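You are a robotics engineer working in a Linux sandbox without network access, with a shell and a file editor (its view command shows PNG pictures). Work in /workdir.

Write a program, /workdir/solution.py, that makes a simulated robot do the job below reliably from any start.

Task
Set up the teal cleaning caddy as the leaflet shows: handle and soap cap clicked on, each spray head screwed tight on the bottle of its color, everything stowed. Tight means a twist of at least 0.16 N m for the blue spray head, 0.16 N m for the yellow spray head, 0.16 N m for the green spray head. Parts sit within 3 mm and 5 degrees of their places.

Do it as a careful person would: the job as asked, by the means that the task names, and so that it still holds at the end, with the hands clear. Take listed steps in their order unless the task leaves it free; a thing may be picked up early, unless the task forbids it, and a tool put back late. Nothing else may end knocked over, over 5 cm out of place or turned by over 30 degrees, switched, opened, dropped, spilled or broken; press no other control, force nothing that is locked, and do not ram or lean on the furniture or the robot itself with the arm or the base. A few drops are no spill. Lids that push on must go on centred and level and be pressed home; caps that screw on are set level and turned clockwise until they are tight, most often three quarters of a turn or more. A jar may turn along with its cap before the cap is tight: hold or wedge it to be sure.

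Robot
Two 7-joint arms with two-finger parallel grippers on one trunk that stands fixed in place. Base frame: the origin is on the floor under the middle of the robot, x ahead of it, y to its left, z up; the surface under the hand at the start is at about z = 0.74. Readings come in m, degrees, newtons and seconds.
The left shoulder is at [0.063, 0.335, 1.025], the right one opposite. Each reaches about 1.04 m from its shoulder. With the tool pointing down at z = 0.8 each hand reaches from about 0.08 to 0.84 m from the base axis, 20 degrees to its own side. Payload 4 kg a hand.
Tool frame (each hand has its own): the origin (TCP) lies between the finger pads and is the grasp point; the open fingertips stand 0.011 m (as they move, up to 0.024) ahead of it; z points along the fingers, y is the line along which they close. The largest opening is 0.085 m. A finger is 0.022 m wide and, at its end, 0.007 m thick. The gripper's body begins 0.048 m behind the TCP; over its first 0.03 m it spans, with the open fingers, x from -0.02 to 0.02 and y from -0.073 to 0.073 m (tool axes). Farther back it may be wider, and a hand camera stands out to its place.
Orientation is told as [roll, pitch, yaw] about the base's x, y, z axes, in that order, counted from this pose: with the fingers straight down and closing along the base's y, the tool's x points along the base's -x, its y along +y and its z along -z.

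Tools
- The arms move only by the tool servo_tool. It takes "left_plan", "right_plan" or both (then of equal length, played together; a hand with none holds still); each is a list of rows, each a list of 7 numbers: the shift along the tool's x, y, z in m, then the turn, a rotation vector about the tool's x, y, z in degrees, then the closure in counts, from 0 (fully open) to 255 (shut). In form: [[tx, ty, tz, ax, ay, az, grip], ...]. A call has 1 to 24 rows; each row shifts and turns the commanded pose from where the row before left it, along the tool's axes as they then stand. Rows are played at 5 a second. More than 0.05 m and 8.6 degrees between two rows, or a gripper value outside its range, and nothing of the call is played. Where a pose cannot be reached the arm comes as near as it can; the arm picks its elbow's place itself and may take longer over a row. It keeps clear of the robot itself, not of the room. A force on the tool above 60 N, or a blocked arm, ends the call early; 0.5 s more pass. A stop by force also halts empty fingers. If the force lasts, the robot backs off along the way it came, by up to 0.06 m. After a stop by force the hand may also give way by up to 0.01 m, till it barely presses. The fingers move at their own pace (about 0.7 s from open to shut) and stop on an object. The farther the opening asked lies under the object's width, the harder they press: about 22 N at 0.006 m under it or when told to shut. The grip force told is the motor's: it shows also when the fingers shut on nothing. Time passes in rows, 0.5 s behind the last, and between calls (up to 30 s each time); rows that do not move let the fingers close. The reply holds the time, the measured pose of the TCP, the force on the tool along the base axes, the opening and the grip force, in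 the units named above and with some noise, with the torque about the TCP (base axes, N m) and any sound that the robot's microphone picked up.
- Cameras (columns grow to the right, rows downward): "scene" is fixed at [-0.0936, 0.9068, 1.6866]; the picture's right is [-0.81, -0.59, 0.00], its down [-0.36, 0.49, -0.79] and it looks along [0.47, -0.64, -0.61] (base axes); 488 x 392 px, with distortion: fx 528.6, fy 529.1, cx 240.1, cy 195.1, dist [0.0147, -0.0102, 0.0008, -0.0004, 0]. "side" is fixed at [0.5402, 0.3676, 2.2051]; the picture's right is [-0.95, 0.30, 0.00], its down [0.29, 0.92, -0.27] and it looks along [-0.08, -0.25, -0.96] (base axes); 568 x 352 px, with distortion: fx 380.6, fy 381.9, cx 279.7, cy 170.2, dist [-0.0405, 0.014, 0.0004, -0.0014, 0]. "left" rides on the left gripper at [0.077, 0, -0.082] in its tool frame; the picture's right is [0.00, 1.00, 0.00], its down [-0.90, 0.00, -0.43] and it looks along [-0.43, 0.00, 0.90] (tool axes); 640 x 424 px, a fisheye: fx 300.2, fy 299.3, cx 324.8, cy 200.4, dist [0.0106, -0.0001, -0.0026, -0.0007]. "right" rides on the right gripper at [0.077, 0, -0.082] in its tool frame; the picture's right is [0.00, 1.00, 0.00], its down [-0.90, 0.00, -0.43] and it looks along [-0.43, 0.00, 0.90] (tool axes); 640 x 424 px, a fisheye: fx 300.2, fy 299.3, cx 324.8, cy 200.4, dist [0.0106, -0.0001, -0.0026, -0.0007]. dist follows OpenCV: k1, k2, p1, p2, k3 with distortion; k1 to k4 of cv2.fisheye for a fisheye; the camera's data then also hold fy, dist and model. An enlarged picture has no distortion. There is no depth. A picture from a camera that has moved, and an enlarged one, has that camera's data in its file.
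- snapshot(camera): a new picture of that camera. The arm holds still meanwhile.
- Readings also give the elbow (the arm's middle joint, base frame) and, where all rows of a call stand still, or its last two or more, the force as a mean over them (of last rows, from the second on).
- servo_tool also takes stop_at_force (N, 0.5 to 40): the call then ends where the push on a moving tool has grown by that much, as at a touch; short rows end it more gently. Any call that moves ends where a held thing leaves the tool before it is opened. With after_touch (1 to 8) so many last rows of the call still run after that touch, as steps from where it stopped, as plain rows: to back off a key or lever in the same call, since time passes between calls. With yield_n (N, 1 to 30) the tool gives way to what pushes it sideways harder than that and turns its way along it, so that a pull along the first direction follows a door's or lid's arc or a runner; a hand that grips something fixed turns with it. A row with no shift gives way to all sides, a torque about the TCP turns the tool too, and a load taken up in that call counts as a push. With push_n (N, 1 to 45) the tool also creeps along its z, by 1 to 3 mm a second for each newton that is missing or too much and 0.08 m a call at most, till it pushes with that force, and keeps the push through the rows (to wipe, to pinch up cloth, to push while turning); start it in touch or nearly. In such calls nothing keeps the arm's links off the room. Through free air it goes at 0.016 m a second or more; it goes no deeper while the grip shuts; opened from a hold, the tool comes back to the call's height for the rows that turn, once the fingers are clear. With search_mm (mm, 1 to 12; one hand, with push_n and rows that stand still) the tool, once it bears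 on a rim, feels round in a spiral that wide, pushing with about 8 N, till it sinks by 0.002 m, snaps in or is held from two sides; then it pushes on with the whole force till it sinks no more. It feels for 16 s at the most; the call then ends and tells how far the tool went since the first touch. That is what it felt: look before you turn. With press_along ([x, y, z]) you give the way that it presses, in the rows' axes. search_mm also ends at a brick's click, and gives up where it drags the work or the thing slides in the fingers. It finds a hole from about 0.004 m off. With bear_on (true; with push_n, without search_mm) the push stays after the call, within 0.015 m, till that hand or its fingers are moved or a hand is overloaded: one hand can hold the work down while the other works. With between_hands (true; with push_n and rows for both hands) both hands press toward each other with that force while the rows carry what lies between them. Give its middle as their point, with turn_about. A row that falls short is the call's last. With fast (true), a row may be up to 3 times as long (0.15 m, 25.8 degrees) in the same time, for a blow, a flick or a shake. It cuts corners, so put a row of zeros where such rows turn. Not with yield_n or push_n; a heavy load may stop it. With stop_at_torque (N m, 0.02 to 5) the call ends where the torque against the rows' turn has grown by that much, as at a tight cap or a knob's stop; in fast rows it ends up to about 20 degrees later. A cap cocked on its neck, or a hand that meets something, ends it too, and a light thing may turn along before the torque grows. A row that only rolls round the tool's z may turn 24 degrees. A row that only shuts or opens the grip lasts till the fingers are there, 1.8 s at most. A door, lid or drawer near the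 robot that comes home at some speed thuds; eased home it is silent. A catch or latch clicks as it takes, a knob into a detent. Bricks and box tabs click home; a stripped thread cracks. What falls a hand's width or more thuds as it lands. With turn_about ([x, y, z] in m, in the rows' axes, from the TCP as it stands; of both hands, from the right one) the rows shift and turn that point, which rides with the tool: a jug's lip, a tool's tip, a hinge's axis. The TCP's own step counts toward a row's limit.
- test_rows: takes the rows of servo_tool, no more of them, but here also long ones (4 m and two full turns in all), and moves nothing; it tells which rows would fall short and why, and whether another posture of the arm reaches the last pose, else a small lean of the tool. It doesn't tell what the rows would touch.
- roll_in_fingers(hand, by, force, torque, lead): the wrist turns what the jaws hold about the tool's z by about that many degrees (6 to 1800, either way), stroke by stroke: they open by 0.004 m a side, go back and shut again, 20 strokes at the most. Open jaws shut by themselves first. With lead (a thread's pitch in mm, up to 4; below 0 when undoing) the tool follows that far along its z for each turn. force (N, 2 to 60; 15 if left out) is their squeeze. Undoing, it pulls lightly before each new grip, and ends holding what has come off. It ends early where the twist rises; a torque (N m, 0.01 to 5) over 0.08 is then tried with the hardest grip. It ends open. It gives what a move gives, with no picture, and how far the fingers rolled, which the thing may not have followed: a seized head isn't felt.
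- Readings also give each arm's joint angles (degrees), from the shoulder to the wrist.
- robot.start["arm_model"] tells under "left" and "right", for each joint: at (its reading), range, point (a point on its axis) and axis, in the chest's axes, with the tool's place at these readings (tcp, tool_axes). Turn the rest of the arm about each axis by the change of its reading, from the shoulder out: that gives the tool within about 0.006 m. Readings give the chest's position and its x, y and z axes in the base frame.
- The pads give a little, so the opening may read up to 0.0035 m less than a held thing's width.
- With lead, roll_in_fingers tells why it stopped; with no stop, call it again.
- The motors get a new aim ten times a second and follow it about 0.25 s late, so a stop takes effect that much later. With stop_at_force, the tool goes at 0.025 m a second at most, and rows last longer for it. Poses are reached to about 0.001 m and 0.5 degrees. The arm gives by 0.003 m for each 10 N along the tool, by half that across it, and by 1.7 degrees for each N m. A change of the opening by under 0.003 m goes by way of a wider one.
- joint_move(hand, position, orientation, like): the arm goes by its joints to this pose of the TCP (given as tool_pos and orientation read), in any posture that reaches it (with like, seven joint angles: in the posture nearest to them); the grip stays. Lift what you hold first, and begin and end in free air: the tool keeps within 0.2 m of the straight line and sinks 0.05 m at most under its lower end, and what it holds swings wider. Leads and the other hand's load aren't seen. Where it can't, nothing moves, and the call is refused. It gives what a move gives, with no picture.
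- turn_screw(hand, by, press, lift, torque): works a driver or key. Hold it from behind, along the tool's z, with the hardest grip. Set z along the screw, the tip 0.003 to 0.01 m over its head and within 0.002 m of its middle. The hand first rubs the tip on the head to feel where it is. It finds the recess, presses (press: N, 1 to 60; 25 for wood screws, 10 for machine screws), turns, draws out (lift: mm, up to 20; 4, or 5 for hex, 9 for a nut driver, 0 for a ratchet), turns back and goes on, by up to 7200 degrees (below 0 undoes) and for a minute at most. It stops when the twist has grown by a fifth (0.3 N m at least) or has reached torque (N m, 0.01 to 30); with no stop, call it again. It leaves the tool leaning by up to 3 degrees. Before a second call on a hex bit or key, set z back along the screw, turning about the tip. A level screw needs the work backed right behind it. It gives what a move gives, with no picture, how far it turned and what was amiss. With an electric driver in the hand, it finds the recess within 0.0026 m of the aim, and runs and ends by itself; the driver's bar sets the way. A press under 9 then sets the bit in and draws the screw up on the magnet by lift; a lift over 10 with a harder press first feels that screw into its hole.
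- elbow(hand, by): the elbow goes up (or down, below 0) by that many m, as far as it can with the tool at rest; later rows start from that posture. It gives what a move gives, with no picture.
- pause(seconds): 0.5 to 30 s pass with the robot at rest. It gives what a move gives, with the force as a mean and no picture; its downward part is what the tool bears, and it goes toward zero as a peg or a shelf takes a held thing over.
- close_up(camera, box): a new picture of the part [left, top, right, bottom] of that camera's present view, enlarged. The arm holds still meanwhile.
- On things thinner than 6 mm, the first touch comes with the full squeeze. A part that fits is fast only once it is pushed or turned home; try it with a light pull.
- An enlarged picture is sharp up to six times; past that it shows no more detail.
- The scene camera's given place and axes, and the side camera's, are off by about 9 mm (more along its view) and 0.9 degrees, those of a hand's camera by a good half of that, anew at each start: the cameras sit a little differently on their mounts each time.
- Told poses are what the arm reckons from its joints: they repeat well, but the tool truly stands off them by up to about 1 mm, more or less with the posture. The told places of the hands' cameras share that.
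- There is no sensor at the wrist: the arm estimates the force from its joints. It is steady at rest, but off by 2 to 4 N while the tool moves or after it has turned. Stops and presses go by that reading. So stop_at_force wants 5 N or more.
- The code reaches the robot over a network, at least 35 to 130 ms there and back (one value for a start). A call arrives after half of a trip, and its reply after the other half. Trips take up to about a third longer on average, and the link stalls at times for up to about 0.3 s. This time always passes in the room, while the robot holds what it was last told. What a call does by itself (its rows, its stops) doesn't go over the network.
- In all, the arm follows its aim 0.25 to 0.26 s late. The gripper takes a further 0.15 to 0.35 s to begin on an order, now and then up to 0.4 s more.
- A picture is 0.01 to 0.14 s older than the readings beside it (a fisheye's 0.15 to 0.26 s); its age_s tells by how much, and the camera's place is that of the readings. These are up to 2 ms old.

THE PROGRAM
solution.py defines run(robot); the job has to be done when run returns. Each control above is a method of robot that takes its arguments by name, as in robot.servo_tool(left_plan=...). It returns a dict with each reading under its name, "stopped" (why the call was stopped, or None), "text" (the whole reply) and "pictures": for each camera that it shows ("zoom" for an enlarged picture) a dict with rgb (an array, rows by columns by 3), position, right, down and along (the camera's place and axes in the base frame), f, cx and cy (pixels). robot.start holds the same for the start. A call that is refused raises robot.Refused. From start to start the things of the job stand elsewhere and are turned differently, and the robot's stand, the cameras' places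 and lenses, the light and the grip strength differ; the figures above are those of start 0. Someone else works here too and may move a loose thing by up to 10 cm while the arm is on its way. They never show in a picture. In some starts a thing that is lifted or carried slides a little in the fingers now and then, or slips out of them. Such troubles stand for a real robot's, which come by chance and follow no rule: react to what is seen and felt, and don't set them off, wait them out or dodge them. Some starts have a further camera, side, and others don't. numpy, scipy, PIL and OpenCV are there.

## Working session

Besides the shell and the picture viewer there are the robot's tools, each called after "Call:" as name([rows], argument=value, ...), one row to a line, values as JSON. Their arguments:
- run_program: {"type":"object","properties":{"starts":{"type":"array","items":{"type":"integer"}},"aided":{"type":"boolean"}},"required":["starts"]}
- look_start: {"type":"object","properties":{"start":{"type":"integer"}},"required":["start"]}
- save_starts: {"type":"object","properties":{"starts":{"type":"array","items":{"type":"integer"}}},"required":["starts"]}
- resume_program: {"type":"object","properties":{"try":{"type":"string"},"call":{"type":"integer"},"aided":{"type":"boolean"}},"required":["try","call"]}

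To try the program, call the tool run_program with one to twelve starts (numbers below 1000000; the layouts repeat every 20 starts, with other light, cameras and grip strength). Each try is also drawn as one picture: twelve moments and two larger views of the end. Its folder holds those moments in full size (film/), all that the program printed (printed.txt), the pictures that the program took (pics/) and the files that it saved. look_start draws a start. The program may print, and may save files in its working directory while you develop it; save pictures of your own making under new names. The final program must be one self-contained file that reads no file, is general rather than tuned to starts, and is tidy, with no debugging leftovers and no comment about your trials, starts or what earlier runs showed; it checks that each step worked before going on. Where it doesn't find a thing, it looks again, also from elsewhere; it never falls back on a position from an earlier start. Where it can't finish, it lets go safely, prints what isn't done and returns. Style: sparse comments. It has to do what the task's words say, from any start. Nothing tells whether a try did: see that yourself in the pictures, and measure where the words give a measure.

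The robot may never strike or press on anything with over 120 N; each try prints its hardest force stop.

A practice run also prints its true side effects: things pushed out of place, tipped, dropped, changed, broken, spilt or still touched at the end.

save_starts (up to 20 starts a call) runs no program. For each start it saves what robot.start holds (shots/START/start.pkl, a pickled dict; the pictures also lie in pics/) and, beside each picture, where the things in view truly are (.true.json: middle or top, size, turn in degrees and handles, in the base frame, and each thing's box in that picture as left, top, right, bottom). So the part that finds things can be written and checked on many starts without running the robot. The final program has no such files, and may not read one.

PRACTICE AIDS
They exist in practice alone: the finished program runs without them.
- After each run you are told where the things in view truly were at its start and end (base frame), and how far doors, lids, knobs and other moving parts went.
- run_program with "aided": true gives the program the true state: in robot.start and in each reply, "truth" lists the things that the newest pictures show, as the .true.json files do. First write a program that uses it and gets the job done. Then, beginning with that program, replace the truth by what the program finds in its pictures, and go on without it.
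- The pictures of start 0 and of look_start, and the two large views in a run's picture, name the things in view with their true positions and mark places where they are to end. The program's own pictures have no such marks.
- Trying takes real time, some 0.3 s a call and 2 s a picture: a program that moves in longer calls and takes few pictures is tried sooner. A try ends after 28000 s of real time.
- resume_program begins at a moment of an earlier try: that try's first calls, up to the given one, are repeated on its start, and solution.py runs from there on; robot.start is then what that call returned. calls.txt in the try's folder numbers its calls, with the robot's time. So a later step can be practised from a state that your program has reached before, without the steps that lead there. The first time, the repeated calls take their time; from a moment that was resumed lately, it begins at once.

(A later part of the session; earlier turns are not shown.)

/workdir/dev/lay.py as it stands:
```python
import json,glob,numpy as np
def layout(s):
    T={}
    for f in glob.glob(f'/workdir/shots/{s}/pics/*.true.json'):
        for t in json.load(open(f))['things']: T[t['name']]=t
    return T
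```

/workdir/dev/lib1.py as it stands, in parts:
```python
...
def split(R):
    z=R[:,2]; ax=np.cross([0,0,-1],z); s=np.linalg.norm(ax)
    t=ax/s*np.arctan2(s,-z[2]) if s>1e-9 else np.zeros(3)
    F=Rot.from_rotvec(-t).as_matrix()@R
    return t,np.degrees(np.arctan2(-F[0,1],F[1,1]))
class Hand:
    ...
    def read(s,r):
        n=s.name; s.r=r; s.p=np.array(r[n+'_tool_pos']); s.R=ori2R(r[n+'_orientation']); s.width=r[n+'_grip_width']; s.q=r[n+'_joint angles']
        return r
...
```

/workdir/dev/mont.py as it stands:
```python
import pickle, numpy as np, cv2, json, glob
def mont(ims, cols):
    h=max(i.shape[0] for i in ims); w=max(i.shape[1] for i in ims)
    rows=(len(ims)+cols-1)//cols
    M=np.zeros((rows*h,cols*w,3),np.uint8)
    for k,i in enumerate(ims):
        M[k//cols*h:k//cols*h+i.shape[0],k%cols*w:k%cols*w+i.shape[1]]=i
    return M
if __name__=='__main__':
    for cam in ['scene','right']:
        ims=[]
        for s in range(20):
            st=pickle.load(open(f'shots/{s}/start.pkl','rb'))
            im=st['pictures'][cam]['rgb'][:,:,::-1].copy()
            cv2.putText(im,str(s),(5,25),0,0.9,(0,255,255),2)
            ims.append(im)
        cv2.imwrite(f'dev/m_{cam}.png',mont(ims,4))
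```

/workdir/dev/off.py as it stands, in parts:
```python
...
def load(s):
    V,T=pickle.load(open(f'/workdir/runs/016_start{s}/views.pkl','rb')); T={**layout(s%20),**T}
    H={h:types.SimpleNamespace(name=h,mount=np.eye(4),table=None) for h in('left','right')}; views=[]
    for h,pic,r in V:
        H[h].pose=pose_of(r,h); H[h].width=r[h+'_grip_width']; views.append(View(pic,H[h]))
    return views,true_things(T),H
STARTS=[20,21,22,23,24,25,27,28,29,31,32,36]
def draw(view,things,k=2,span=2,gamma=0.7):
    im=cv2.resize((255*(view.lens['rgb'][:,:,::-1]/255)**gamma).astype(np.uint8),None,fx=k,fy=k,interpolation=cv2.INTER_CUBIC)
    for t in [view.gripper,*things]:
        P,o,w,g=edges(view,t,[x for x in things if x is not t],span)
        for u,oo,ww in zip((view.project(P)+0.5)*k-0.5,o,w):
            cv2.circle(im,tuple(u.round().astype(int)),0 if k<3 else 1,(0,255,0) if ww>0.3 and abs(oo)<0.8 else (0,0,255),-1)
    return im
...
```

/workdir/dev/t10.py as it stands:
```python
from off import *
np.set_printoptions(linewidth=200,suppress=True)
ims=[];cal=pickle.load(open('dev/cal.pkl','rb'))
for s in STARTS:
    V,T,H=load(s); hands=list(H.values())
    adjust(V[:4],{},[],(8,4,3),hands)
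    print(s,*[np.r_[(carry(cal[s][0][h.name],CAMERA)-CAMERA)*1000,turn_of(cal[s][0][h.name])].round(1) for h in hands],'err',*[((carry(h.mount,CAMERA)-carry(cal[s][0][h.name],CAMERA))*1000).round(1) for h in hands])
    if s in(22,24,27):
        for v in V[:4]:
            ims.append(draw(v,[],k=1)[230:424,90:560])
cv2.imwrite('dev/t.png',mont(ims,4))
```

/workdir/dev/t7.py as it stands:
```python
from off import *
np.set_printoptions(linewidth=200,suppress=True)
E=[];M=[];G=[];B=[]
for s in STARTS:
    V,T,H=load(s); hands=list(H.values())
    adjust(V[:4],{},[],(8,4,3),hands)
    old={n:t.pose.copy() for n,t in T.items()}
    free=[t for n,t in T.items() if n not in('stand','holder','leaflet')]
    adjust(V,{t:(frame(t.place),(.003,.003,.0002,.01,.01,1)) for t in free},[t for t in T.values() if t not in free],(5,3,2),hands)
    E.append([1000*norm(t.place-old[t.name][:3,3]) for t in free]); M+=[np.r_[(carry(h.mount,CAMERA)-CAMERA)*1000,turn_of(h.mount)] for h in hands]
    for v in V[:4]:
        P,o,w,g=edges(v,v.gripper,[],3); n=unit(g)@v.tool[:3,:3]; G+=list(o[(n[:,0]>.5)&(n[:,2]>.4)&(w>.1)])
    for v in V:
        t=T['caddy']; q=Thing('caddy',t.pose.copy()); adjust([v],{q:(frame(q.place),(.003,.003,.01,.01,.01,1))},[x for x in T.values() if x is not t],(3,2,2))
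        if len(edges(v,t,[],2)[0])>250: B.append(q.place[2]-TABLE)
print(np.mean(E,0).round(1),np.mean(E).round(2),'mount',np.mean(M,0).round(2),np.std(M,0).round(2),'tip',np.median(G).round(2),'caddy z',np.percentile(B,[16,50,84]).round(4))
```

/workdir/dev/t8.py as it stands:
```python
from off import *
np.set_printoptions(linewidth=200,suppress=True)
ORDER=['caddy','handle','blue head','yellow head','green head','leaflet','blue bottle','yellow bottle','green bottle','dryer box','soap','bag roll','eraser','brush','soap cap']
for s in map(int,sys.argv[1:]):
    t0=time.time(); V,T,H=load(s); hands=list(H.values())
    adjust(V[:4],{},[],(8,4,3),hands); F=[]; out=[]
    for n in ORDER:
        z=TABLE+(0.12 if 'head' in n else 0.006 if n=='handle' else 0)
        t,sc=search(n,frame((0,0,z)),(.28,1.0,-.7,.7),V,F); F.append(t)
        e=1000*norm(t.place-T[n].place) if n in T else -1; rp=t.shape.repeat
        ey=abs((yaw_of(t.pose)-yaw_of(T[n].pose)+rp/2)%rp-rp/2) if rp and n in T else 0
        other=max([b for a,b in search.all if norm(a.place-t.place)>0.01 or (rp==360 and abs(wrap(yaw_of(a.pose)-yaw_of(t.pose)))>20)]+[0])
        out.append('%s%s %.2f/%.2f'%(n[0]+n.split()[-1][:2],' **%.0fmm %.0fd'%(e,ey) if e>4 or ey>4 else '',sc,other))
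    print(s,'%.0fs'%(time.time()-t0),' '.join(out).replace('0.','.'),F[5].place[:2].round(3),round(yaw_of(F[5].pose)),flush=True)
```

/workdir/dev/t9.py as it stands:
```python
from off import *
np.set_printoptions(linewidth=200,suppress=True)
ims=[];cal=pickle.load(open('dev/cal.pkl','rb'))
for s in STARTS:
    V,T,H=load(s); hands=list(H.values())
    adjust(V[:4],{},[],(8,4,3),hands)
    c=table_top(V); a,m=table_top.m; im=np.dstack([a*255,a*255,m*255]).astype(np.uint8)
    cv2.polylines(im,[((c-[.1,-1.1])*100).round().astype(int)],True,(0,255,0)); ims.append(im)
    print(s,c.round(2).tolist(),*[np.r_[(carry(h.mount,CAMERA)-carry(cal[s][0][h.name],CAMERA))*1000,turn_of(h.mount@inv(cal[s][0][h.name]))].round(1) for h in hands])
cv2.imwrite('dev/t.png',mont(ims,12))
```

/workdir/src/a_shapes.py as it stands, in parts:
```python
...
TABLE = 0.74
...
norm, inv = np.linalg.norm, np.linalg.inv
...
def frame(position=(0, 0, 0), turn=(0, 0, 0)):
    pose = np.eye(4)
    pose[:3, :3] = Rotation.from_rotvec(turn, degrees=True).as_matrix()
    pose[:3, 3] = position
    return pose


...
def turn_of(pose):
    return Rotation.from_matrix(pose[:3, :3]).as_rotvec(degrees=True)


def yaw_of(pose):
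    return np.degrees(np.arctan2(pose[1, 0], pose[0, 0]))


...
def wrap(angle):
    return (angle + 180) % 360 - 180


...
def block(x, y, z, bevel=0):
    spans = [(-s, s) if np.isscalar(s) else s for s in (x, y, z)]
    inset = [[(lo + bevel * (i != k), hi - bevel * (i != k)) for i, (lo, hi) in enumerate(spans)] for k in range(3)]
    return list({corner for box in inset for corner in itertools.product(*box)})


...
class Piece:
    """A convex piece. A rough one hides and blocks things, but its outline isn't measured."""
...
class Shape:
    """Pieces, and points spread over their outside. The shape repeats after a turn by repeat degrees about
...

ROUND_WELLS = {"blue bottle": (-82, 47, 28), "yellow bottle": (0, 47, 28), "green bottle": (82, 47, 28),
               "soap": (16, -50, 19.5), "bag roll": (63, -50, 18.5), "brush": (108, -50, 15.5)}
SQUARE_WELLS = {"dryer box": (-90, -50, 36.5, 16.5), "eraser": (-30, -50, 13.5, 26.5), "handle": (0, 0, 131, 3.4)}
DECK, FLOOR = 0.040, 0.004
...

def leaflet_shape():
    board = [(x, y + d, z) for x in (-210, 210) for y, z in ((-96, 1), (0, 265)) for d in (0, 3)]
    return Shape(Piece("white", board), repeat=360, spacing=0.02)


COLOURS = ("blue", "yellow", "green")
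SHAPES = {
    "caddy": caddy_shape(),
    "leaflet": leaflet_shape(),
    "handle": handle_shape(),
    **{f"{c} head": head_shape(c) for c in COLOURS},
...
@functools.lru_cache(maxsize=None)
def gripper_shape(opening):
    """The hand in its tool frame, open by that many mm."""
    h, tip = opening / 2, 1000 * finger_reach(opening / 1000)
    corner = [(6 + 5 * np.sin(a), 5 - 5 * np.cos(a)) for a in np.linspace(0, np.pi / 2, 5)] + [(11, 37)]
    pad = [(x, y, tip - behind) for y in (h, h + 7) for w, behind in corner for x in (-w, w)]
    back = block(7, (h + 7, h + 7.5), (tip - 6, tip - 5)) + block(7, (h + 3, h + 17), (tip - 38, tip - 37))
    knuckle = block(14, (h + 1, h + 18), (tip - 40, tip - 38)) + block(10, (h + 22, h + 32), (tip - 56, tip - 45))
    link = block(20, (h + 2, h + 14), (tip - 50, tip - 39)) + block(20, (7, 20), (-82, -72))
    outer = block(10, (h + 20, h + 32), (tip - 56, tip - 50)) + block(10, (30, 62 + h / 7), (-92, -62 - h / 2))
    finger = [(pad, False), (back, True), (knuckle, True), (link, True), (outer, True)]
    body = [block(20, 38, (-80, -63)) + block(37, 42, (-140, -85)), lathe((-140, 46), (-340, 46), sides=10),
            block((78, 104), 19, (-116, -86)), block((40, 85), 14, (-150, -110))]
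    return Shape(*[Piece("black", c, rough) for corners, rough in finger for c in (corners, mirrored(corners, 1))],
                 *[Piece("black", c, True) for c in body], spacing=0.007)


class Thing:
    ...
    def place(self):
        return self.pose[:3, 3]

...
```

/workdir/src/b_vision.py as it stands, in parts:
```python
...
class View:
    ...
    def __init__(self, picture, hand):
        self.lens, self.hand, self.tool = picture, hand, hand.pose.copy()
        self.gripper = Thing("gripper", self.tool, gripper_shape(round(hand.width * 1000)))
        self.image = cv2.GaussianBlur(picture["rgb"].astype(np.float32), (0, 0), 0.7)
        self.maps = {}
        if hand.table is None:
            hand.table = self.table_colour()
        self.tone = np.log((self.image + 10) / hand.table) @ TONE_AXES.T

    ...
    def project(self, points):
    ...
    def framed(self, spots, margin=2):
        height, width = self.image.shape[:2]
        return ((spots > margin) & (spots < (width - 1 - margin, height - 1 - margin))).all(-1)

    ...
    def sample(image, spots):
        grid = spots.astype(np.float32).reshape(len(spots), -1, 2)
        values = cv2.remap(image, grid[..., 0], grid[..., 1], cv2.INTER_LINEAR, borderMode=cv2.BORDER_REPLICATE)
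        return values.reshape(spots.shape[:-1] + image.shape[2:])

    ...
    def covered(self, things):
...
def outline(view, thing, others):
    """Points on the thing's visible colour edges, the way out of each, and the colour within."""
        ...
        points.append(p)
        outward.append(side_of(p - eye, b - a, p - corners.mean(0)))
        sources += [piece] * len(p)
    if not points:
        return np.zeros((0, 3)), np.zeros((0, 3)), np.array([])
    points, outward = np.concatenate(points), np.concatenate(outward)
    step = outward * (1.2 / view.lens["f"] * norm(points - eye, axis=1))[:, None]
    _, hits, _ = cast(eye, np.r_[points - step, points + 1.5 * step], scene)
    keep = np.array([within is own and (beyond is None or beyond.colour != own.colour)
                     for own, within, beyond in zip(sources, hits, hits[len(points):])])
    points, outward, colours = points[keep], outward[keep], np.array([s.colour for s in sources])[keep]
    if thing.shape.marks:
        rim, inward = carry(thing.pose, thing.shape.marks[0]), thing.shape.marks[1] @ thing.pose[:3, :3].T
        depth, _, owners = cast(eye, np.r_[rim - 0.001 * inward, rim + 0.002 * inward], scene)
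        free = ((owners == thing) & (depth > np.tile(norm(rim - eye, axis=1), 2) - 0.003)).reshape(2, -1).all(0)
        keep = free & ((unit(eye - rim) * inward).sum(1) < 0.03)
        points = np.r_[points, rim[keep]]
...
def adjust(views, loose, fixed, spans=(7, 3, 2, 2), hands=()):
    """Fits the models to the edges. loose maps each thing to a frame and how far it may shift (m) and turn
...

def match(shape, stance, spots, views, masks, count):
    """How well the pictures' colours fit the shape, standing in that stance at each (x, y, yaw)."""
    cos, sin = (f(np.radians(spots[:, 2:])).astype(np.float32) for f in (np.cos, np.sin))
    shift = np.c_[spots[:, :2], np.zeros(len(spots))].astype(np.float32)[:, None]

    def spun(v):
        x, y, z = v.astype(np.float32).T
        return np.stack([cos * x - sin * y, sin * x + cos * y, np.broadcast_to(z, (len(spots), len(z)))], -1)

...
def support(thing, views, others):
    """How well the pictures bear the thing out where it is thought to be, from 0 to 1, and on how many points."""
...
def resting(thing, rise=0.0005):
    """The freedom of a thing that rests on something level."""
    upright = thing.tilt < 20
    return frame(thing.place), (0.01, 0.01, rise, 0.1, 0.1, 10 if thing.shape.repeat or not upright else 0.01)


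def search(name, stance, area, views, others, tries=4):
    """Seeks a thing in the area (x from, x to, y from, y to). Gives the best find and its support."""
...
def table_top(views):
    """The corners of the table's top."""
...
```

View /workdir/dev/t.png

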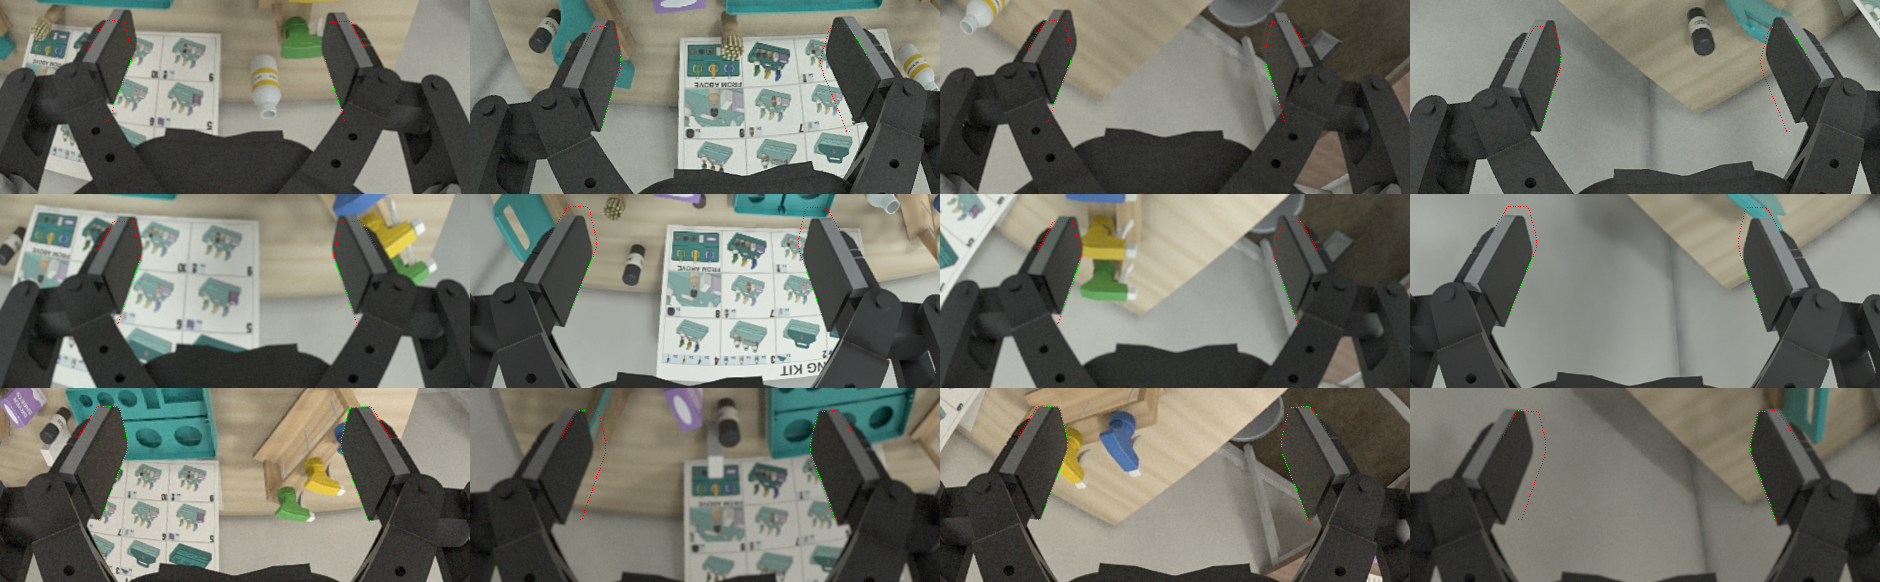

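```bash
cd /workdir; export OMP_NUM_THREADS=1 OPENBLAS_NUM_THREADS=1; python3 - <<'E'
s=open('src/b_vision.py').read()
s=s.replace('''def match(shape,''','''def find_mount(views):
    """A first measure of a camera's mount, from where the open fingers show in its pictures."""
    view, light = views[0], np.max([v.tone[..., 0] for v in views], axis=0)
    points, outward, _ = outline(view, view.gripper, [])
    shifts = np.array(list(itertools.product(np.linspace(-0.021, 0.021, 29), repeat=3)))
    moved = points[::2] - (shifts @ view.tool[:3, :3].T)[:, None]
    within, beyond = (view.sample(light, view.project(moved + k * outward[::2])) for k in (-0.0012, 0.0012))
    view.hand.mount = frame(shifts[np.clip(beyond - within, -0.6, 0.6).mean(1).argmax()])
    adjust(views, {}, [], (3, 3, 2), [view.hand])


def match(shape,''')
open('src/b_vision.py','w').write(s)
E
sed -i 's/adjust(V\[:4\],{},\[\],(8,4,3),hands)/for h in hands: find_mount([v for v in V if v.hand is h])/' dev/t10.py dev/t4.py dev/t7.py dev/t8.py dev/t9.py; python3 dev/t4.py >/dev/null; python3 dev/t10.py; python3 dev/t7.py
```

```text
20 [-1.9  3.6 -0.2 -0.3 -0.4 -0.4] [ 1.  -1.7 -5.7  0.1  0.  -0.2] err [-0.4  0.8 -0.4] [0. 0. 0.]
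21 [ 0.9  2.4 -2.4 -0.  -0.3  0.1] [ 0.7  1.6  0.4  0.2  0.1 -0. ] err [-0.3 -0.2 -0.5] [ 0.1 -0.3  0.1]
22 [  0.6   2.5 -13.3   0.2   0.3  -0.6] [-4.1 -8.6  2.3 -0.5 -0.2  0.2] err [0.3 0.6 1.5] [-0.3  0.1 -0.2]
23 [-1.6  1.   1.8  0.  -0.2  0.3] [ 1.2  1.9 -0.2 -0.2 -0.2  0.3] err [-0.4 -0.6  0.2] [-0.3 -0.3  0.1]
24 [ 1.5 -1.5 -6.   0.   0.   0. ] [-4.1  3.1  6.7  0.2 -0.7 -0.4] err [0. 0. 0.] [-0.8  0.2 -0.8]
25 [-9.8  2.  14.7  0.1  0.4  0.3] [-2.1 -0.2  7.5 -0.4 -0.   0.5] err [ 0.2 -0.6  0.9] [-0.1 -0.4 -0.1]
27 [-7.2 -0.2  6.  -0.1  0.  -0.3] [-7.7  1.4  8.5 -0.2  0.1  0.1] err [-0.   0.3  0.1] [ 0.1 -0.1 -0. ]
28 [-5.3  0.5  5.4  0.4 -0.9 -0.1] [-1.3 -1.5 -2.   0.2  0.3 -0.3] err [-1.1 -0.3 -1.2] [0.3 0.1 0.2]
29 [-1.6  4.5  0.3 -0.1 -0.5 -0.2] [-3.7 -3.1  2.5 -0.4 -0.1  0.6] err [-0.5  0.4 -0.3] [-0.1 -0.5 -0.3]
31 [-1.   2.7 -1.1 -0.3 -0.4  0.3] [ 1.9  2.1 -0.6  0.1 -0.1 -0.1] err [-0.6 -0.1 -0.1] [-0.1 -0.1 -0.4]
32 [ 3.  -7.5 -4.5  0.   0.   0. ] [ 2.4  3.2 -0.6 -0.   0.  -0.2] err [0. 0. 0.] [0.  0.2 0.3]
36 [ 5.4  1.6  1.3 -0.5 -0.1  0.2] [-4.9 -5.8  7.9  0.6  0.2 -0.3] err [-0.1  0.4 -0.1] [ 0.2 -0.3  0.2]
[0.7 0.6 0.6 0.5 0.7 0.9 0.6 0.7 0.8 1.  0.8 1.1 1.  0.7] 0.77 mount [-1.57  0.19  1.18 -0.02 -0.11 -0.  ] [3.64 3.37 5.72 0.27 0.31 0.3 ] tip -0.1 caddy z [-0.0024 -0.0014 -0.0009]
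```

```bash
cd /workdir; export OMP_NUM_THREADS=1 OPENBLAS_NUM_THREADS=1; python3 - <<'E'
s=open('src/a_shapes.py').read()
s=s.replace('''def gripper_shape(opening):
    """The hand in its tool frame, open by that many mm."""''','''def gripper_shape(opening, whole=True):
    """The hand in its tool frame, open by that many mm: the whole of it, or what its own camera sees."""''')
s=s.replace('''*[Piece("black", c, True) for c in body], spacing=0.007)''','''*[Piece("black", c, True) for c in (body if whole else body[:1])], spacing=0.007)''')
open('src/a_shapes.py','w').write(s)
s=open('src/b_vision.py').read()
s=s.replace("gripper_shape(round(hand.width * 1000)))","gripper_shape(round(hand.width * 1000), False))")
open('src/b_vision.py','w').write(s)
E
python3 dev/t4.py >/dev/null; python3 dev/t10.py; python3 dev/t7.py; python3 - <<'E'
import sys; sys.path.insert(0,'dev')
from lay import *
import numpy as np
for s in range(20):
    T=layout(s); l=T['leaflet']; print(s,l['centre'],l['yaw'],l['size'],l['foot_top_z'],[k for k in T if 'spray' not in k and k not in('leaflet','cleaning caddy','caddy handle','dryer sheet box','soap bottle','trash bag roll','eraser pad','scrub brush','soap cap','drying stand','slotted holder')])
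E
```

```text
20 [-1.9  3.6 -0.2 -0.3 -0.4 -0.4] [ 1.  -2.6 -5.8 -0.   0.1 -0.5] err [-0.4  0.8 -0.5] [0.2 0.7 0.1]
21 [ 0.9  2.4 -2.4 -0.  -0.3  0.1] [ 0.7  1.6  0.4  0.2  0.1 -0. ] err [-0.3 -0.2 -0.5] [ 0.1 -0.3  0.1]
22 [  0.7   2.5 -13.3   0.2   0.3  -0.6] [-4.1 -8.6  2.3 -0.5 -0.2  0.2] err [0.2 0.6 1.5] [-0.3  0.1 -0.2]
23 [-1.6  1.   1.8  0.  -0.2  0.3] [ 1.2  1.9 -0.2 -0.2 -0.2  0.3] err [-0.4 -0.6  0.2] [-0.3 -0.3  0.1]
24 [ 2.3  0.8 -6.9  0.5  0.4  0.5] [-4.1  3.1  6.7  0.2 -0.8 -0.4] err [ 0.3 -1.5  0.7] [-0.8  0.2 -0.8]
25 [-9.8  2.  14.7  0.1  0.4  0.3] [-2.1 -0.2  7.5 -0.4 -0.   0.5] err [ 0.2 -0.6  0.9] [-0.1 -0.4 -0.1]
27 [-7.2 -0.2  6.  -0.1  0.  -0.3] [-7.7  1.4  8.5 -0.2  0.1  0.1] err [-0.   0.3  0.1] [ 0.1 -0.1 -0. ]
28 [-5.3  0.5  5.4  0.4 -0.9 -0.1] [-1.3 -1.5 -2.   0.2  0.3 -0.3] err [-1.1 -0.3 -1.2] [0.3 0.1 0.2]
29 [-1.6  4.5  0.3 -0.1 -0.5 -0.2] [-3.7 -3.1  2.5 -0.4 -0.1  0.6] err [-0.5  0.4 -0.3] [-0.1 -0.5 -0.3]
31 [-1.   2.7 -1.1 -0.3 -0.4  0.3] [ 1.9  2.1 -0.6  0.1 -0.1 -0.1] err [-0.6 -0.1 -0.1] [-0.1 -0.1 -0.4]
32 [ 3.5 -7.8 -4.5  0.1 -0.1 -0.4] [ 2.4  3.2 -0.5 -0.   0.  -0.2] err [-0.2  0.4  0.1] [-0.   0.2  0.2]
36 [ 5.4  1.6  1.3 -0.5 -0.1  0.2] [-4.9 -5.8  7.9  0.6  0.2 -0.3] err [-0.1  0.4 -0.1] [ 0.2 -0.3  0.2]
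[0.6 0.7 0.6 0.4 0.7 0.9 0.6 0.8 0.9 0.9 1.  0.9 1.1 0.8] 0.78 mount [-1.53  0.26  1.16 -0.   -0.1  -0.  ] [3.68 3.39 5.77 0.29 0.33 0.34] tip -0.08 caddy z [-0.0024 -0.0016 -0.0008]Traceback (most recent call last):
  File "<stdin>", line 5, in <module>
KeyError: 'leaflet'
```

```bash
cd /workdir; export OMP_NUM_THREADS=1 OPENBLAS_NUM_THREADS=1; python3 - <<'E'
import sys; sys.path.insert(0,'dev')
from lay import *
import numpy as np
for s in range(20):
    T=layout(s); l=T.get('leaflet'); print(s,l and (l['centre'],l['yaw'],l['size'],l['foot_top_z'],l['tilt']),[k for k in T if 'spray' not in k and k not in('leaflet','cleaning caddy','caddy handle','dryer sheet box','soap bottle','trash bag roll','eraser pad','scrub brush','soap cap','drying stand','slotted holder')])
E
cat > dev/t11.py <<'E'
from off import *
cal=pickle.load(open('dev/cal.pkl','rb')); ims=[]
for s in (20,23,31):
    V,T,H=load(s)
    for h in H.values(): h.mount=cal[s][0][h.name]
    for v in (V[0],V[4],V[5]): ims.append(draw(v,[T['leaflet']] if 'leaflet' in T else [],k=1))
cv2.imwrite('dev/t.png',mont(ims,3))
E
python3 dev/t11.py
```

```text
0 None []
1 None []
2 None []
3 None []
4 ([0.776, 0.08, 0.873], -93.0, [0.42, 0.193, 0.265], [0.74, 1.005], 0) []
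5 None []
6 None []
7 None []
8 None []
9 None []
10 None []
11 None []
12 None []
13 None []
14 None []
15 None []
16 None []
17 None []
18 None []
19 None []
```

View /workdir/dev/t.png

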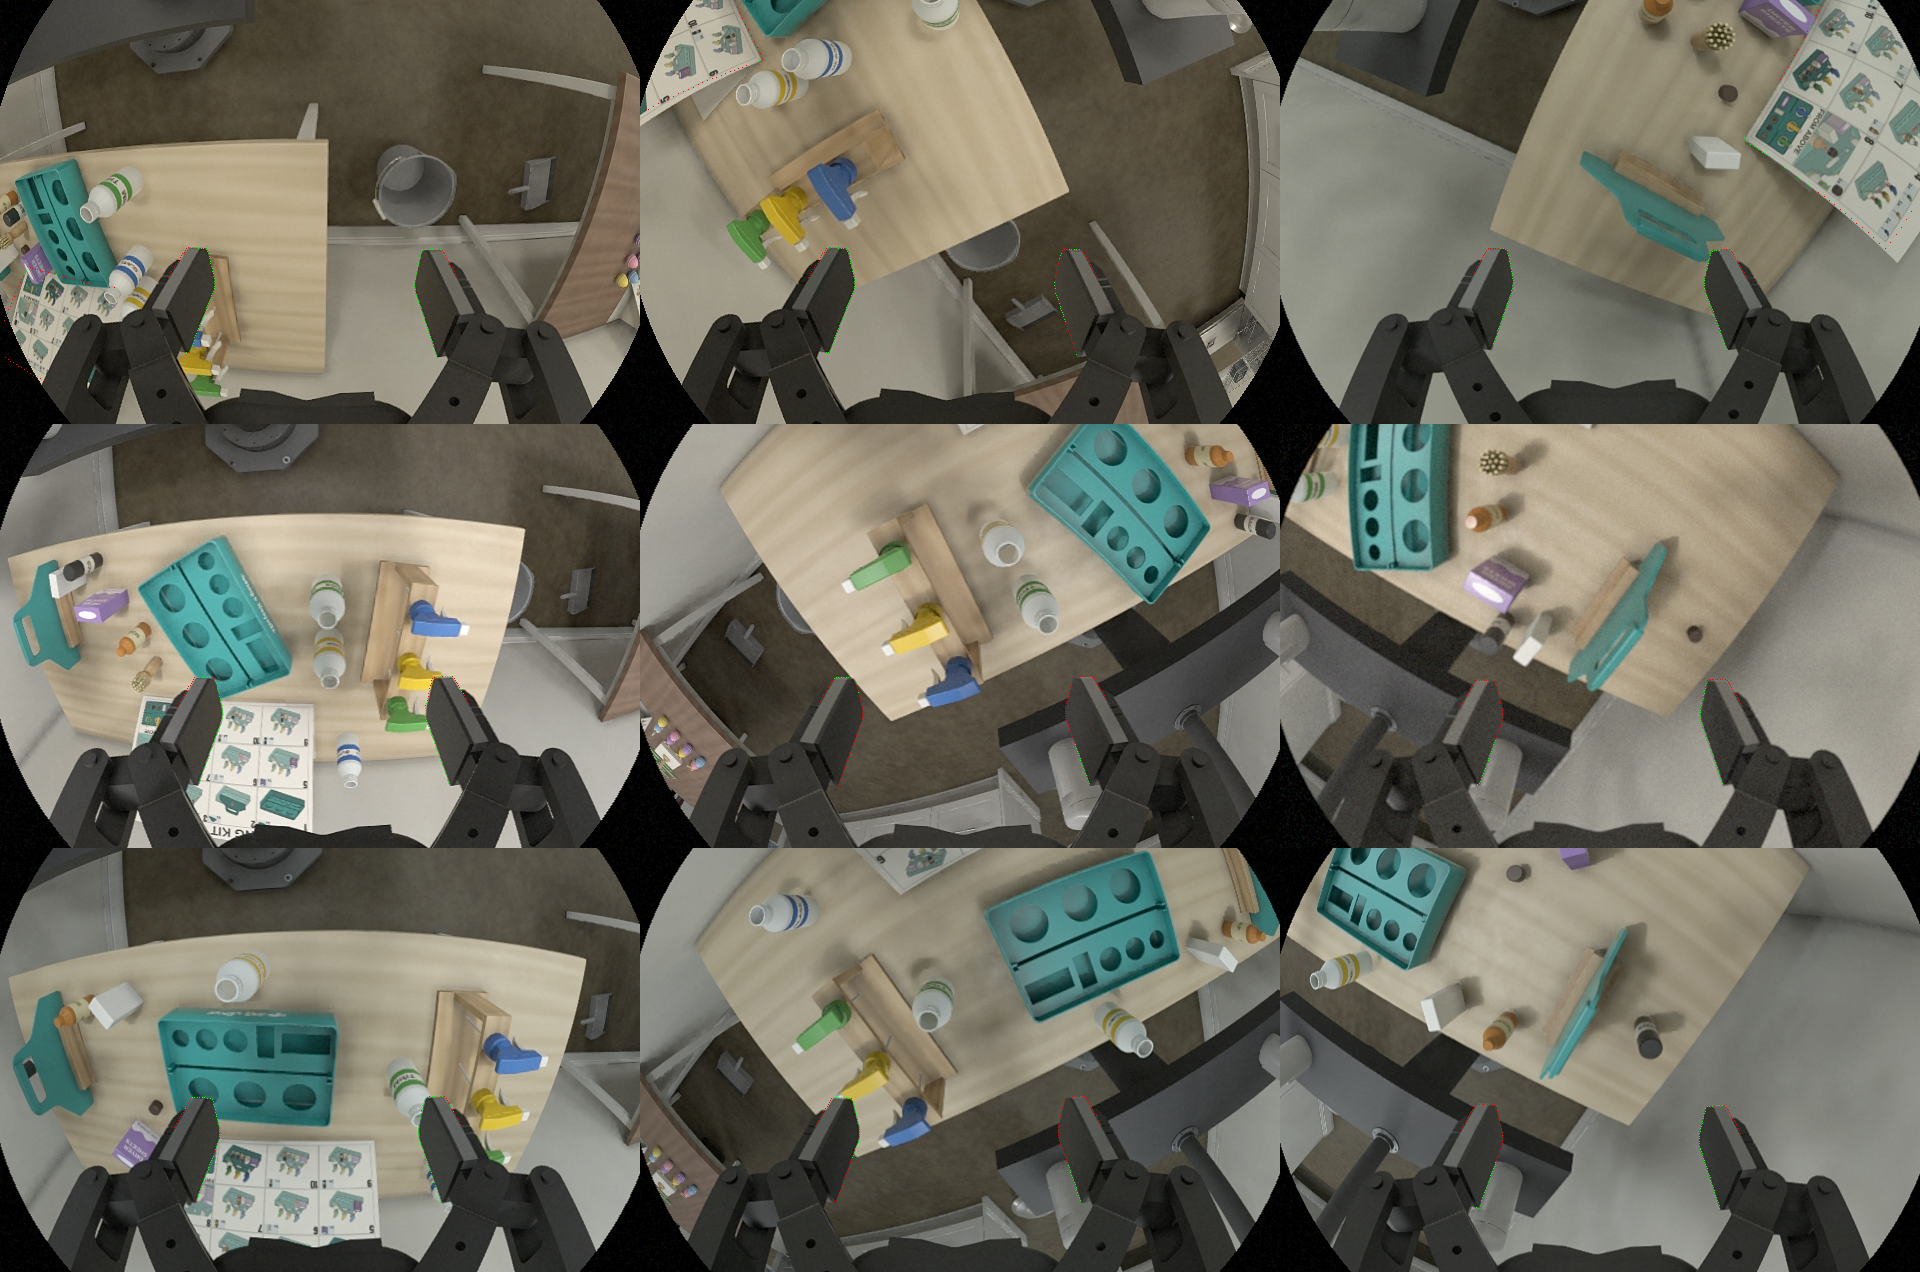

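```bash
cd /workdir; export OMP_NUM_THREADS=1 OPENBLAS_NUM_THREADS=1; cat > dev/t11.py <<'E'
from off import *
np.set_printoptions(linewidth=200,suppress=True)
cal=pickle.load(open('dev/cal.pkl','rb')); ims=[]
for s in STARTS:
    V,T,H=load(s)
    if 'leaflet' not in T: continue
    for h in H.values(): h.mount=cal[s][0][h.name]
    t=T['leaflet']; P0=t.pose.copy()
    adjust(V,{t:(t.pose@frame((0,-.096,0)),(.001,.01,.0001,10,.01,.01))},[x for x in T.values() if x is not t],(14,10,7,3,2))
    d=inv(P0@frame((0,-.096,0)))@t.pose@frame((0,-.096,0)); print(s,P0[:3,3],yaw_of(P0),d[:3,3].round(4),turn_of(d).round(1))
    for v in V[:3]: ims.append(draw(v,[t],k=1))
cv2.imwrite('dev/t.png',mont(ims[:6],3))
E
python3 dev/t11.py
```

```text
20 [ 0.771 -0.091  0.74 ] -92.0 [-0.0001  0.0019 -0.    ] [-8.5  0.  -0. ]
24 [0.776 0.08  0.74 ] -92.99999999999999 [ 0.0002  0.0011 -0.    ] [-8.5 -0.   0. ]
32 [0.785 0.065 0.74 ] -89.99999999999999 [ 0.0004  0.0008 -0.    ] [-8.1  0.  -0. ]
```

View /workdir/dev/t.png

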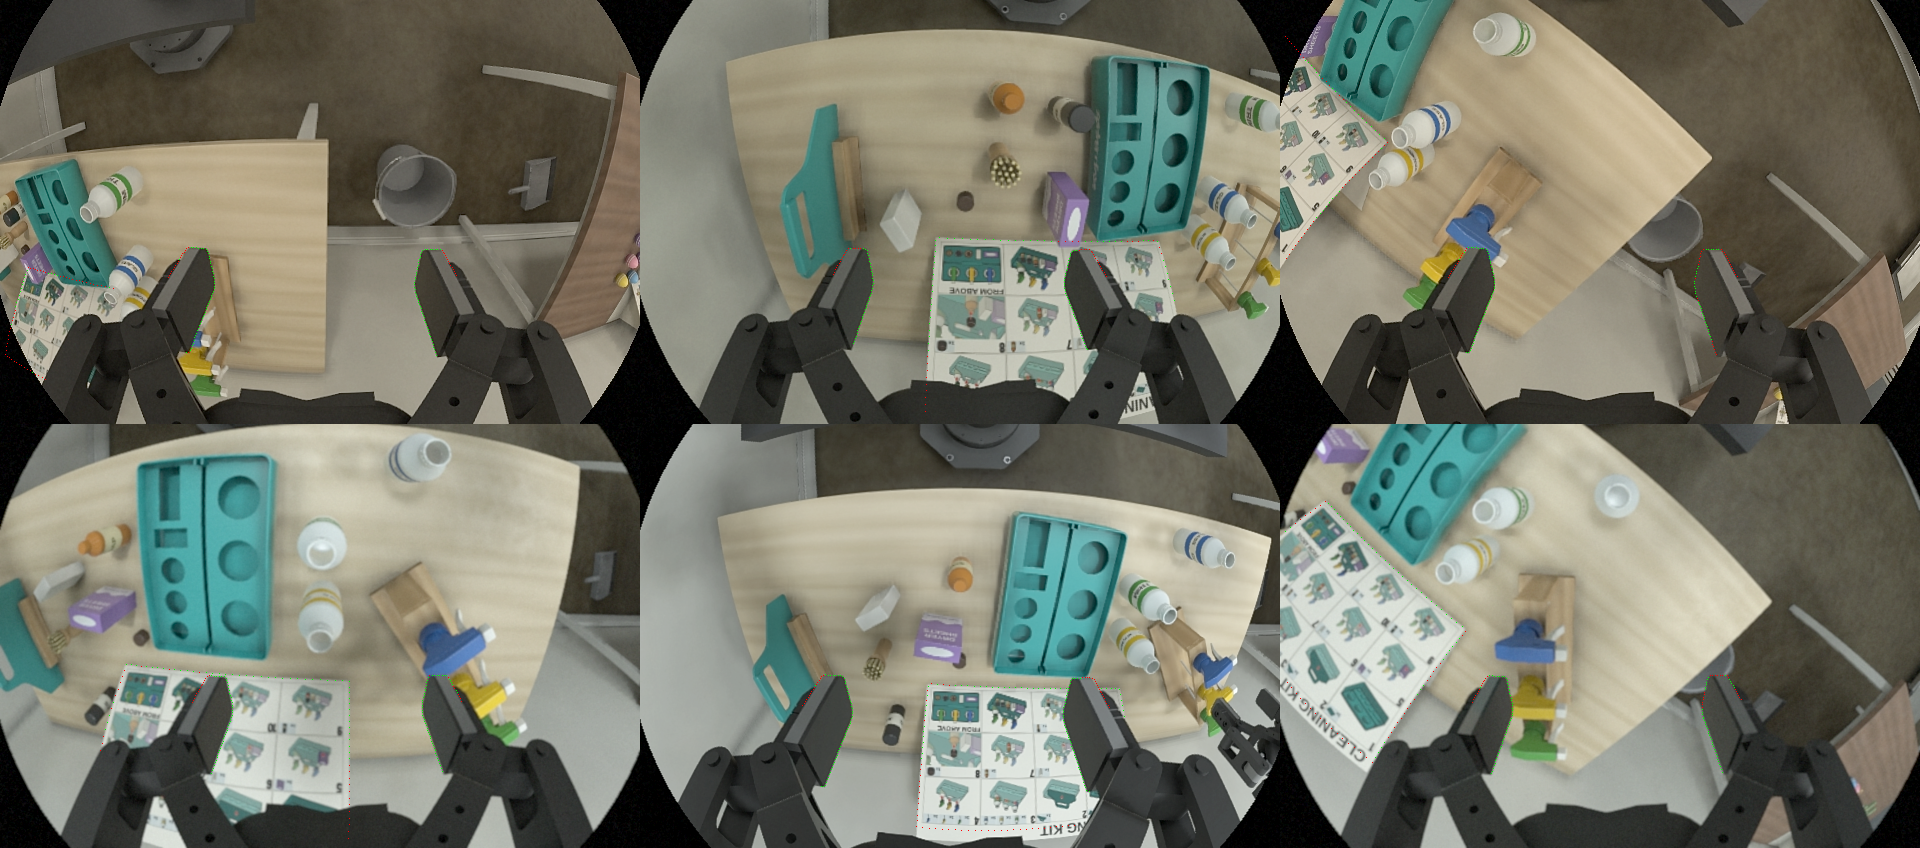

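```bash
cd /workdir; export OMP_NUM_THREADS=1 OPENBLAS_NUM_THREADS=1; python3 - <<'E'
s=open('src/a_shapes.py').read()
a=s.index('def leaflet_shape'); b=s.index('COLOURS =')
s=s[:a]+'''def leaflet_shape():
    """A leaning board. It is known by its white foot and the bare table before it."""
    def board(low, high):
        return [(x, -96 + 0.7 * z + d, z) for x in (-210, 210) for z in (low, high) for d in (0, 4)]

    return Shape(Piece("white", board(0, 80)), Piece("any", board(80, 265), True),
                 Piece("table", block(210, (-120, -99), (0, 0.1)), True), repeat=360, spacing=0.012)


'''+s[b:]
s=s.replace('"clear"','"any"')
open('src/a_shapes.py','w').write(s)
s=open('src/b_vision.py').read()
s=s.replace("(beyond is None or beyond.colour != own.colour)",'(beyond is None or beyond.colour not in (own.colour, "any"))')
open('src/b_vision.py','w').write(s)
E
python3 dev/t11.py; cat > dev/t8.py <<'E'
from off import *
np.set_printoptions(linewidth=200,suppress=True)
ORDER=['caddy','handle','blue head','yellow head','green head','leaflet','blue bottle','yellow bottle','green bottle','dryer box','soap','bag roll','eraser','brush','soap cap']
for s in map(int,sys.argv[1:]):
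    t0=time.time(); V,T,H=load(s); hands=list(H.values())
    for h in hands: find_mount([v for v in V if v.hand is h])
    F=[]; out=[]; c=table_top(V); area=(c[:,0].min(),c[:,0].max(),c[:,1].min(),c[:,1].max())
    for n in ORDER:
        z=TABLE+(0.12 if 'head' in n else 0.006 if n=='handle' else 0)
        t,sc=search(n,frame((0,0,z)),area,V,F); F.append(t)
        if n=='caddy': adjust(V,{t:resting(t)},[],(3,2,2),hands)
        e=1000*norm(t.place-T[n].place) if n in T else -1; rp=t.shape.repeat
        ey=abs((yaw_of(t.pose)-yaw_of(T[n].pose)+rp/2)%rp-rp/2) if rp and n in T else 0
        other=max([b for a,b in search.all if norm(a.place-t.place)>0.01 or (rp==360 and abs(wrap(yaw_of(a.pose)-yaw_of(t.pose)))>20)]+[0])
        out.append('%s%s %.2f/%.2f'%(n[0]+n.split()[-1][:2],' **%.0fmm %.0fd'%(e,ey) if e>4 or ey>4 else '',sc,other))
    print(s,'%.0fs'%(time.time()-t0),' '.join(out).replace('0.','.'),F[5].place[:2].round(3),round(yaw_of(F[5].pose)),round(area[1],2),flush=True)
E
(python3 dev/t8.py 20 21 22 23 24 25 > /tmp/a &  python3 dev/t8.py 27 28 29 31 32 36 > /tmp/b; wait); cat /tmp/a /tmp/b
```

```text
20 [ 0.771 -0.091  0.74 ] -92.0 [-0.0001  0.0027 -0.    ] [ 8.7  0.  -0. ]
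24 [0.776 0.08  0.74 ] -92.99999999999999 [0.0003 0.0019 0.    ] [10.3 -0.   0. ]
32 [0.785 0.065 0.74 ] -89.99999999999999 [0.0004 0.0021 0.    ] [10.2  0.  -0. ]
20 32s cca .65/.55 hha **57mm 13d .28/.26 bhe .72/.26 yhe .69/.27 ghe .69/.39 lle .61/.19 bbo .69/.00 ybo .71/.00 gbo .70/.00 dbo **15mm 2d .44/.29 sso .64/.00 bro .52/.14 eer **4mm 17d .51/.00 bbr .70/.24 sca .65/.36 [ 0.774 -0.092] -93 0.94
21 34s cca .65/.52 hha .59/.26 bhe .64/.23 yhe .62/.00 ghe .61/.36 lle .54/.50 bbo .65/.00 ybo .71/.00 gbo .67/.00 dbo .67/.41 sso .72/.00 bro .77/.00 eer .74/.00 bbr .71/.35 sca .74/.50 [0.89  0.073] -90 0.99
22 34s cca .64/.53 hha .45/.26 bhe .63/.36 yhe .64/.17 ghe .66/.30 lle .68/.58 bbo .62/.00 ybo .60/.22 gbo .70/.00 dbo .56/.26 sso .71/.00 bro .76/.24 eer **436mm 5d .08/.00 bbr .62/.26 sca **488mm 0d .38/.36 [ 0.786 -0.036] -90 0.89
23 32s cca .64/.53 hha .56/.39 bhe .65/.21 yhe .65/.31 ghe .68/.44 lle .76/.61 bbo .69/.27 ybo .62/.00 gbo .66/.00 dbo .59/.20 sso .65/.00 bro .64/.18 eer **661mm 30d .27/.17 bbr .75/.33 sca **338mm 0d .36/.33 [0.838 0.012] -90 0.94
24 35s cca .47/.42 hha **18mm 18d .21/.20 bhe .69/.13 yhe .64/.20 ghe .58/.28 lle .76/.64 bbo .56/.16 ybo .50/.06 gbo .62/.00 dbo .64/.27 sso .70/.00 bro .65/.00 eer .70/.10 bbr .69/.25 sca .77/.39 [0.778 0.081] -93 0.9
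25 35s cca .61/.49 hha .50/.24 bhe .61/.20 yhe .59/.28 ghe .68/.36 lle .73/.63 bbo .58/.17 ybo .54/.00 gbo .58/.00 dbo .49/.27 sso .65/.00 bro .59/.23 eer **818mm 48d .39/.31 bbr .74/.23 sca .75/.40 [0.834 0.028] -89 0.95
27 32s cca .70/.55 hha .53/.27 bhe .56/.30 yhe .55/.29 ghe .61/.30 lle .44/.44 bbo .63/.00 ybo .61/.00 gbo .63/.19 dbo .53/.31 sso .75/.00 bro .64/.00 eer **348mm 49d .09/.00 bbr .67/.28 sca .75/.34 [0.837 0.152] -178 1.0
28 36s cca .52/.43 hha .61/.27 bhe .70/.18 yhe .60/.16 ghe .62/.35 lle .36/.31 bbo .63/.00 ybo .68/.00 gbo .58/.00 dbo .63/.39 sso .68/.00 bro .69/.23 eer .71/.16 bbr .68/.39 sca **264mm 0d .39/.38 [0.867 0.087] 180 1.05
29 31s cca .64/.56 hha **57mm 14d .25/.25 bhe .64/.28 yhe .64/.30 ghe .68/.31 lle .64/.63 bbo .56/.25 ybo .63/.00 gbo .68/.00 dbo .65/.45 sso .69/.00 bro .72/.00 eer .73/.26 bbr .54/.19 sca .77/.32 [0.781 0.045] -89 0.9
31 32s cca .63/.46 hha .51/.36 bhe .62/.26 yhe .60/.19 ghe .67/.45 lle .70/.58 bbo .69/.00 ybo .65/.00 gbo .68/.00 dbo .65/.40 sso .70/.00 bro .73/.12 eer .72/.00 bbr .73/.32 sca .77/.40 [0.837 0.118] -90 0.94
32 34s cca .72/.56 hha .56/.24 bhe .57/.32 yhe .49/.19 ghe .61/.22 lle .60/.27 bbo .59/.16 ybo .46/.07 gbo .65/.19 dbo .67/.37 sso .69/.00 bro .64/.20 eer .67/.29 bbr .72/.17 sca .71/.38 [0.786 0.065] -90 0.89
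36 37s cca .65/.55 hha .47/.15 bhe .68/.30 yhe .69/.26 ghe .66/.28 lle .69/.62 bbo .73/.29 ybo .76/.00 gbo .63/.00 dbo .63/.40 sso .72/.00 bro .67/.18 eer **3mm 33d .69/.62 bbr .71/.38 sca .70/.45 [0.882 0.096] -90 1.0
```

```bash
cd /workdir; export OMP_NUM_THREADS=1 OPENBLAS_NUM_THREADS=1; sed -i 's/-96 + 0.7 \* z + d/-96 + 0.52 * z + d/' src/a_shapes.py; python3 dev/t11.py; cat > dev/t12.py <<'E'
from off import *
np.set_printoptions(linewidth=200,suppress=True)
cal=pickle.load(open('dev/cal.pkl','rb')); ims=[]
ORDER=['caddy','handle','blue head','yellow head','green head','leaflet','blue bottle','yellow bottle','green bottle','dryer box','soap','bag roll','eraser','brush','soap cap']
for a in sys.argv[1:]:
    s,n=a.split(':'); s=int(s); V,T,H=load(s)
    for h in H.values(): h.mount=cal[s][0][h.name]
    for k in T: T[k].pose=cal[s][1][k] if k!='leaflet' else T[k].pose
    F=[T[k] for k in ORDER[:ORDER.index(n)] if k in T]; t=T[n]
    c=table_top(V); area=(c[:,0].min(),c[:,0].max(),c[:,1].min(),c[:,1].max())
    z=t.place[2]; b,sc=search(n,frame((0,0,z)),area,V,F)
    masks=[v.covered([x for x in F if x.name not in SCENERY]) for v in V]
    print(a,t.place.round(3),'true sup',np.round(support(t,V,F),2),'match',[match(t.shape,t.pose,np.zeros((1,3)),V,masks,c).round(2)[0] for c in(10,45,150)],'found',b.place.round(3),round(sc,2),[match(t.shape,b.pose,np.zeros((1,3)),V,masks,c).round(2)[0] for c in(10,45,150)])
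    for v in V:
        u=v.project(t.middle); im=draw(v,[t],k=3) if v.framed(u) else np.zeros((1272,1920,3),np.uint8)
        ims.append(cv2.getRectSubPix(im,(310,260),tuple(map(float,np.clip(u*3,0,(1900,1260))))))
cv2.imwrite('dev/t.png',mont(ims,6))
E
python3 dev/t12.py 22:eraser 23:eraser 25:eraser 27:eraser '22:soap cap' '23:soap cap' '28:soap cap'
```

```text
20 [ 0.771 -0.091  0.74 ] -92.0 [-0.0001  0.0027  0.    ] [ 1.8  0.  -0. ]
24 [0.776 0.08  0.74 ] -92.99999999999999 [0.0003 0.0019 0.    ] [ 3.3 -0.   0. ]
32 [0.785 0.065 0.74 ] -89.99999999999999 [0.0004 0.0021 0.    ] [ 3.4 -0.  -0. ]
22:eraser [ 0.389 -0.074  0.74 ] true sup [  0.68 193.  ] match [np.float64(0.72), np.float64(0.51), np.float64(0.59)] found [0.702 0.057 0.74 ] 0.39 [np.float64(0.92), np.float64(0.67), np.float64(0.6)]
23:eraser [ 0.422 -0.275  0.74 ] true sup [  0.64 211.  ] match [np.float64(0.96), np.float64(0.52), np.float64(0.57)] found [0.783 0.197 0.74 ] 0.42 [np.float64(0.94), np.float64(0.81), np.float64(0.77)]
25:eraser [ 0.6   -0.241  0.74 ] true sup [  0.7 262. ] match [np.float64(0.89), np.float64(0.68), np.float64(0.67)] found [0.781 0.211 0.74 ] 0.38 [np.float64(0.87), np.float64(0.59), np.float64(0.61)]
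27:eraser [ 0.72  -0.117  0.74 ] true sup [  0.66 123.  ] match [np.float64(0.75), np.float64(0.74), np.float64(0.74)] found [0.824 0.224 0.74 ] 0.42 [np.float64(0.89), np.float64(0.92), np.float64(0.82)]
22:soap cap [ 0.347 -0.164  0.74 ] true sup [ 0.71 73.  ] match [np.float64(0.72), np.float64(0.69), np.float64(0.69)] found [ 0.347 -0.165  0.74 ] 0.72 [np.float64(0.75), np.float64(0.68), np.float64(0.71)]
23:soap cap [ 0.543 -0.518  0.74 ] true sup [ 0.53 64.  ] match [np.float64(0.78), np.float64(0.56), np.float64(0.57)] found [ 0.422 -0.239  0.74 ] 0.36 [np.float64(0.88), np.float64(0.72), np.float64(0.67)]
28:soap cap [ 0.766 -0.477  0.74 ] true sup [ 0.53 41.  ] match [np.float64(0.7), np.float64(0.61), np.float64(0.57)] found [ 0.577 -0.158  0.74 ] 0.39 [np.float64(0.67), np.float64(0.62), np.float64(0.58)]
```

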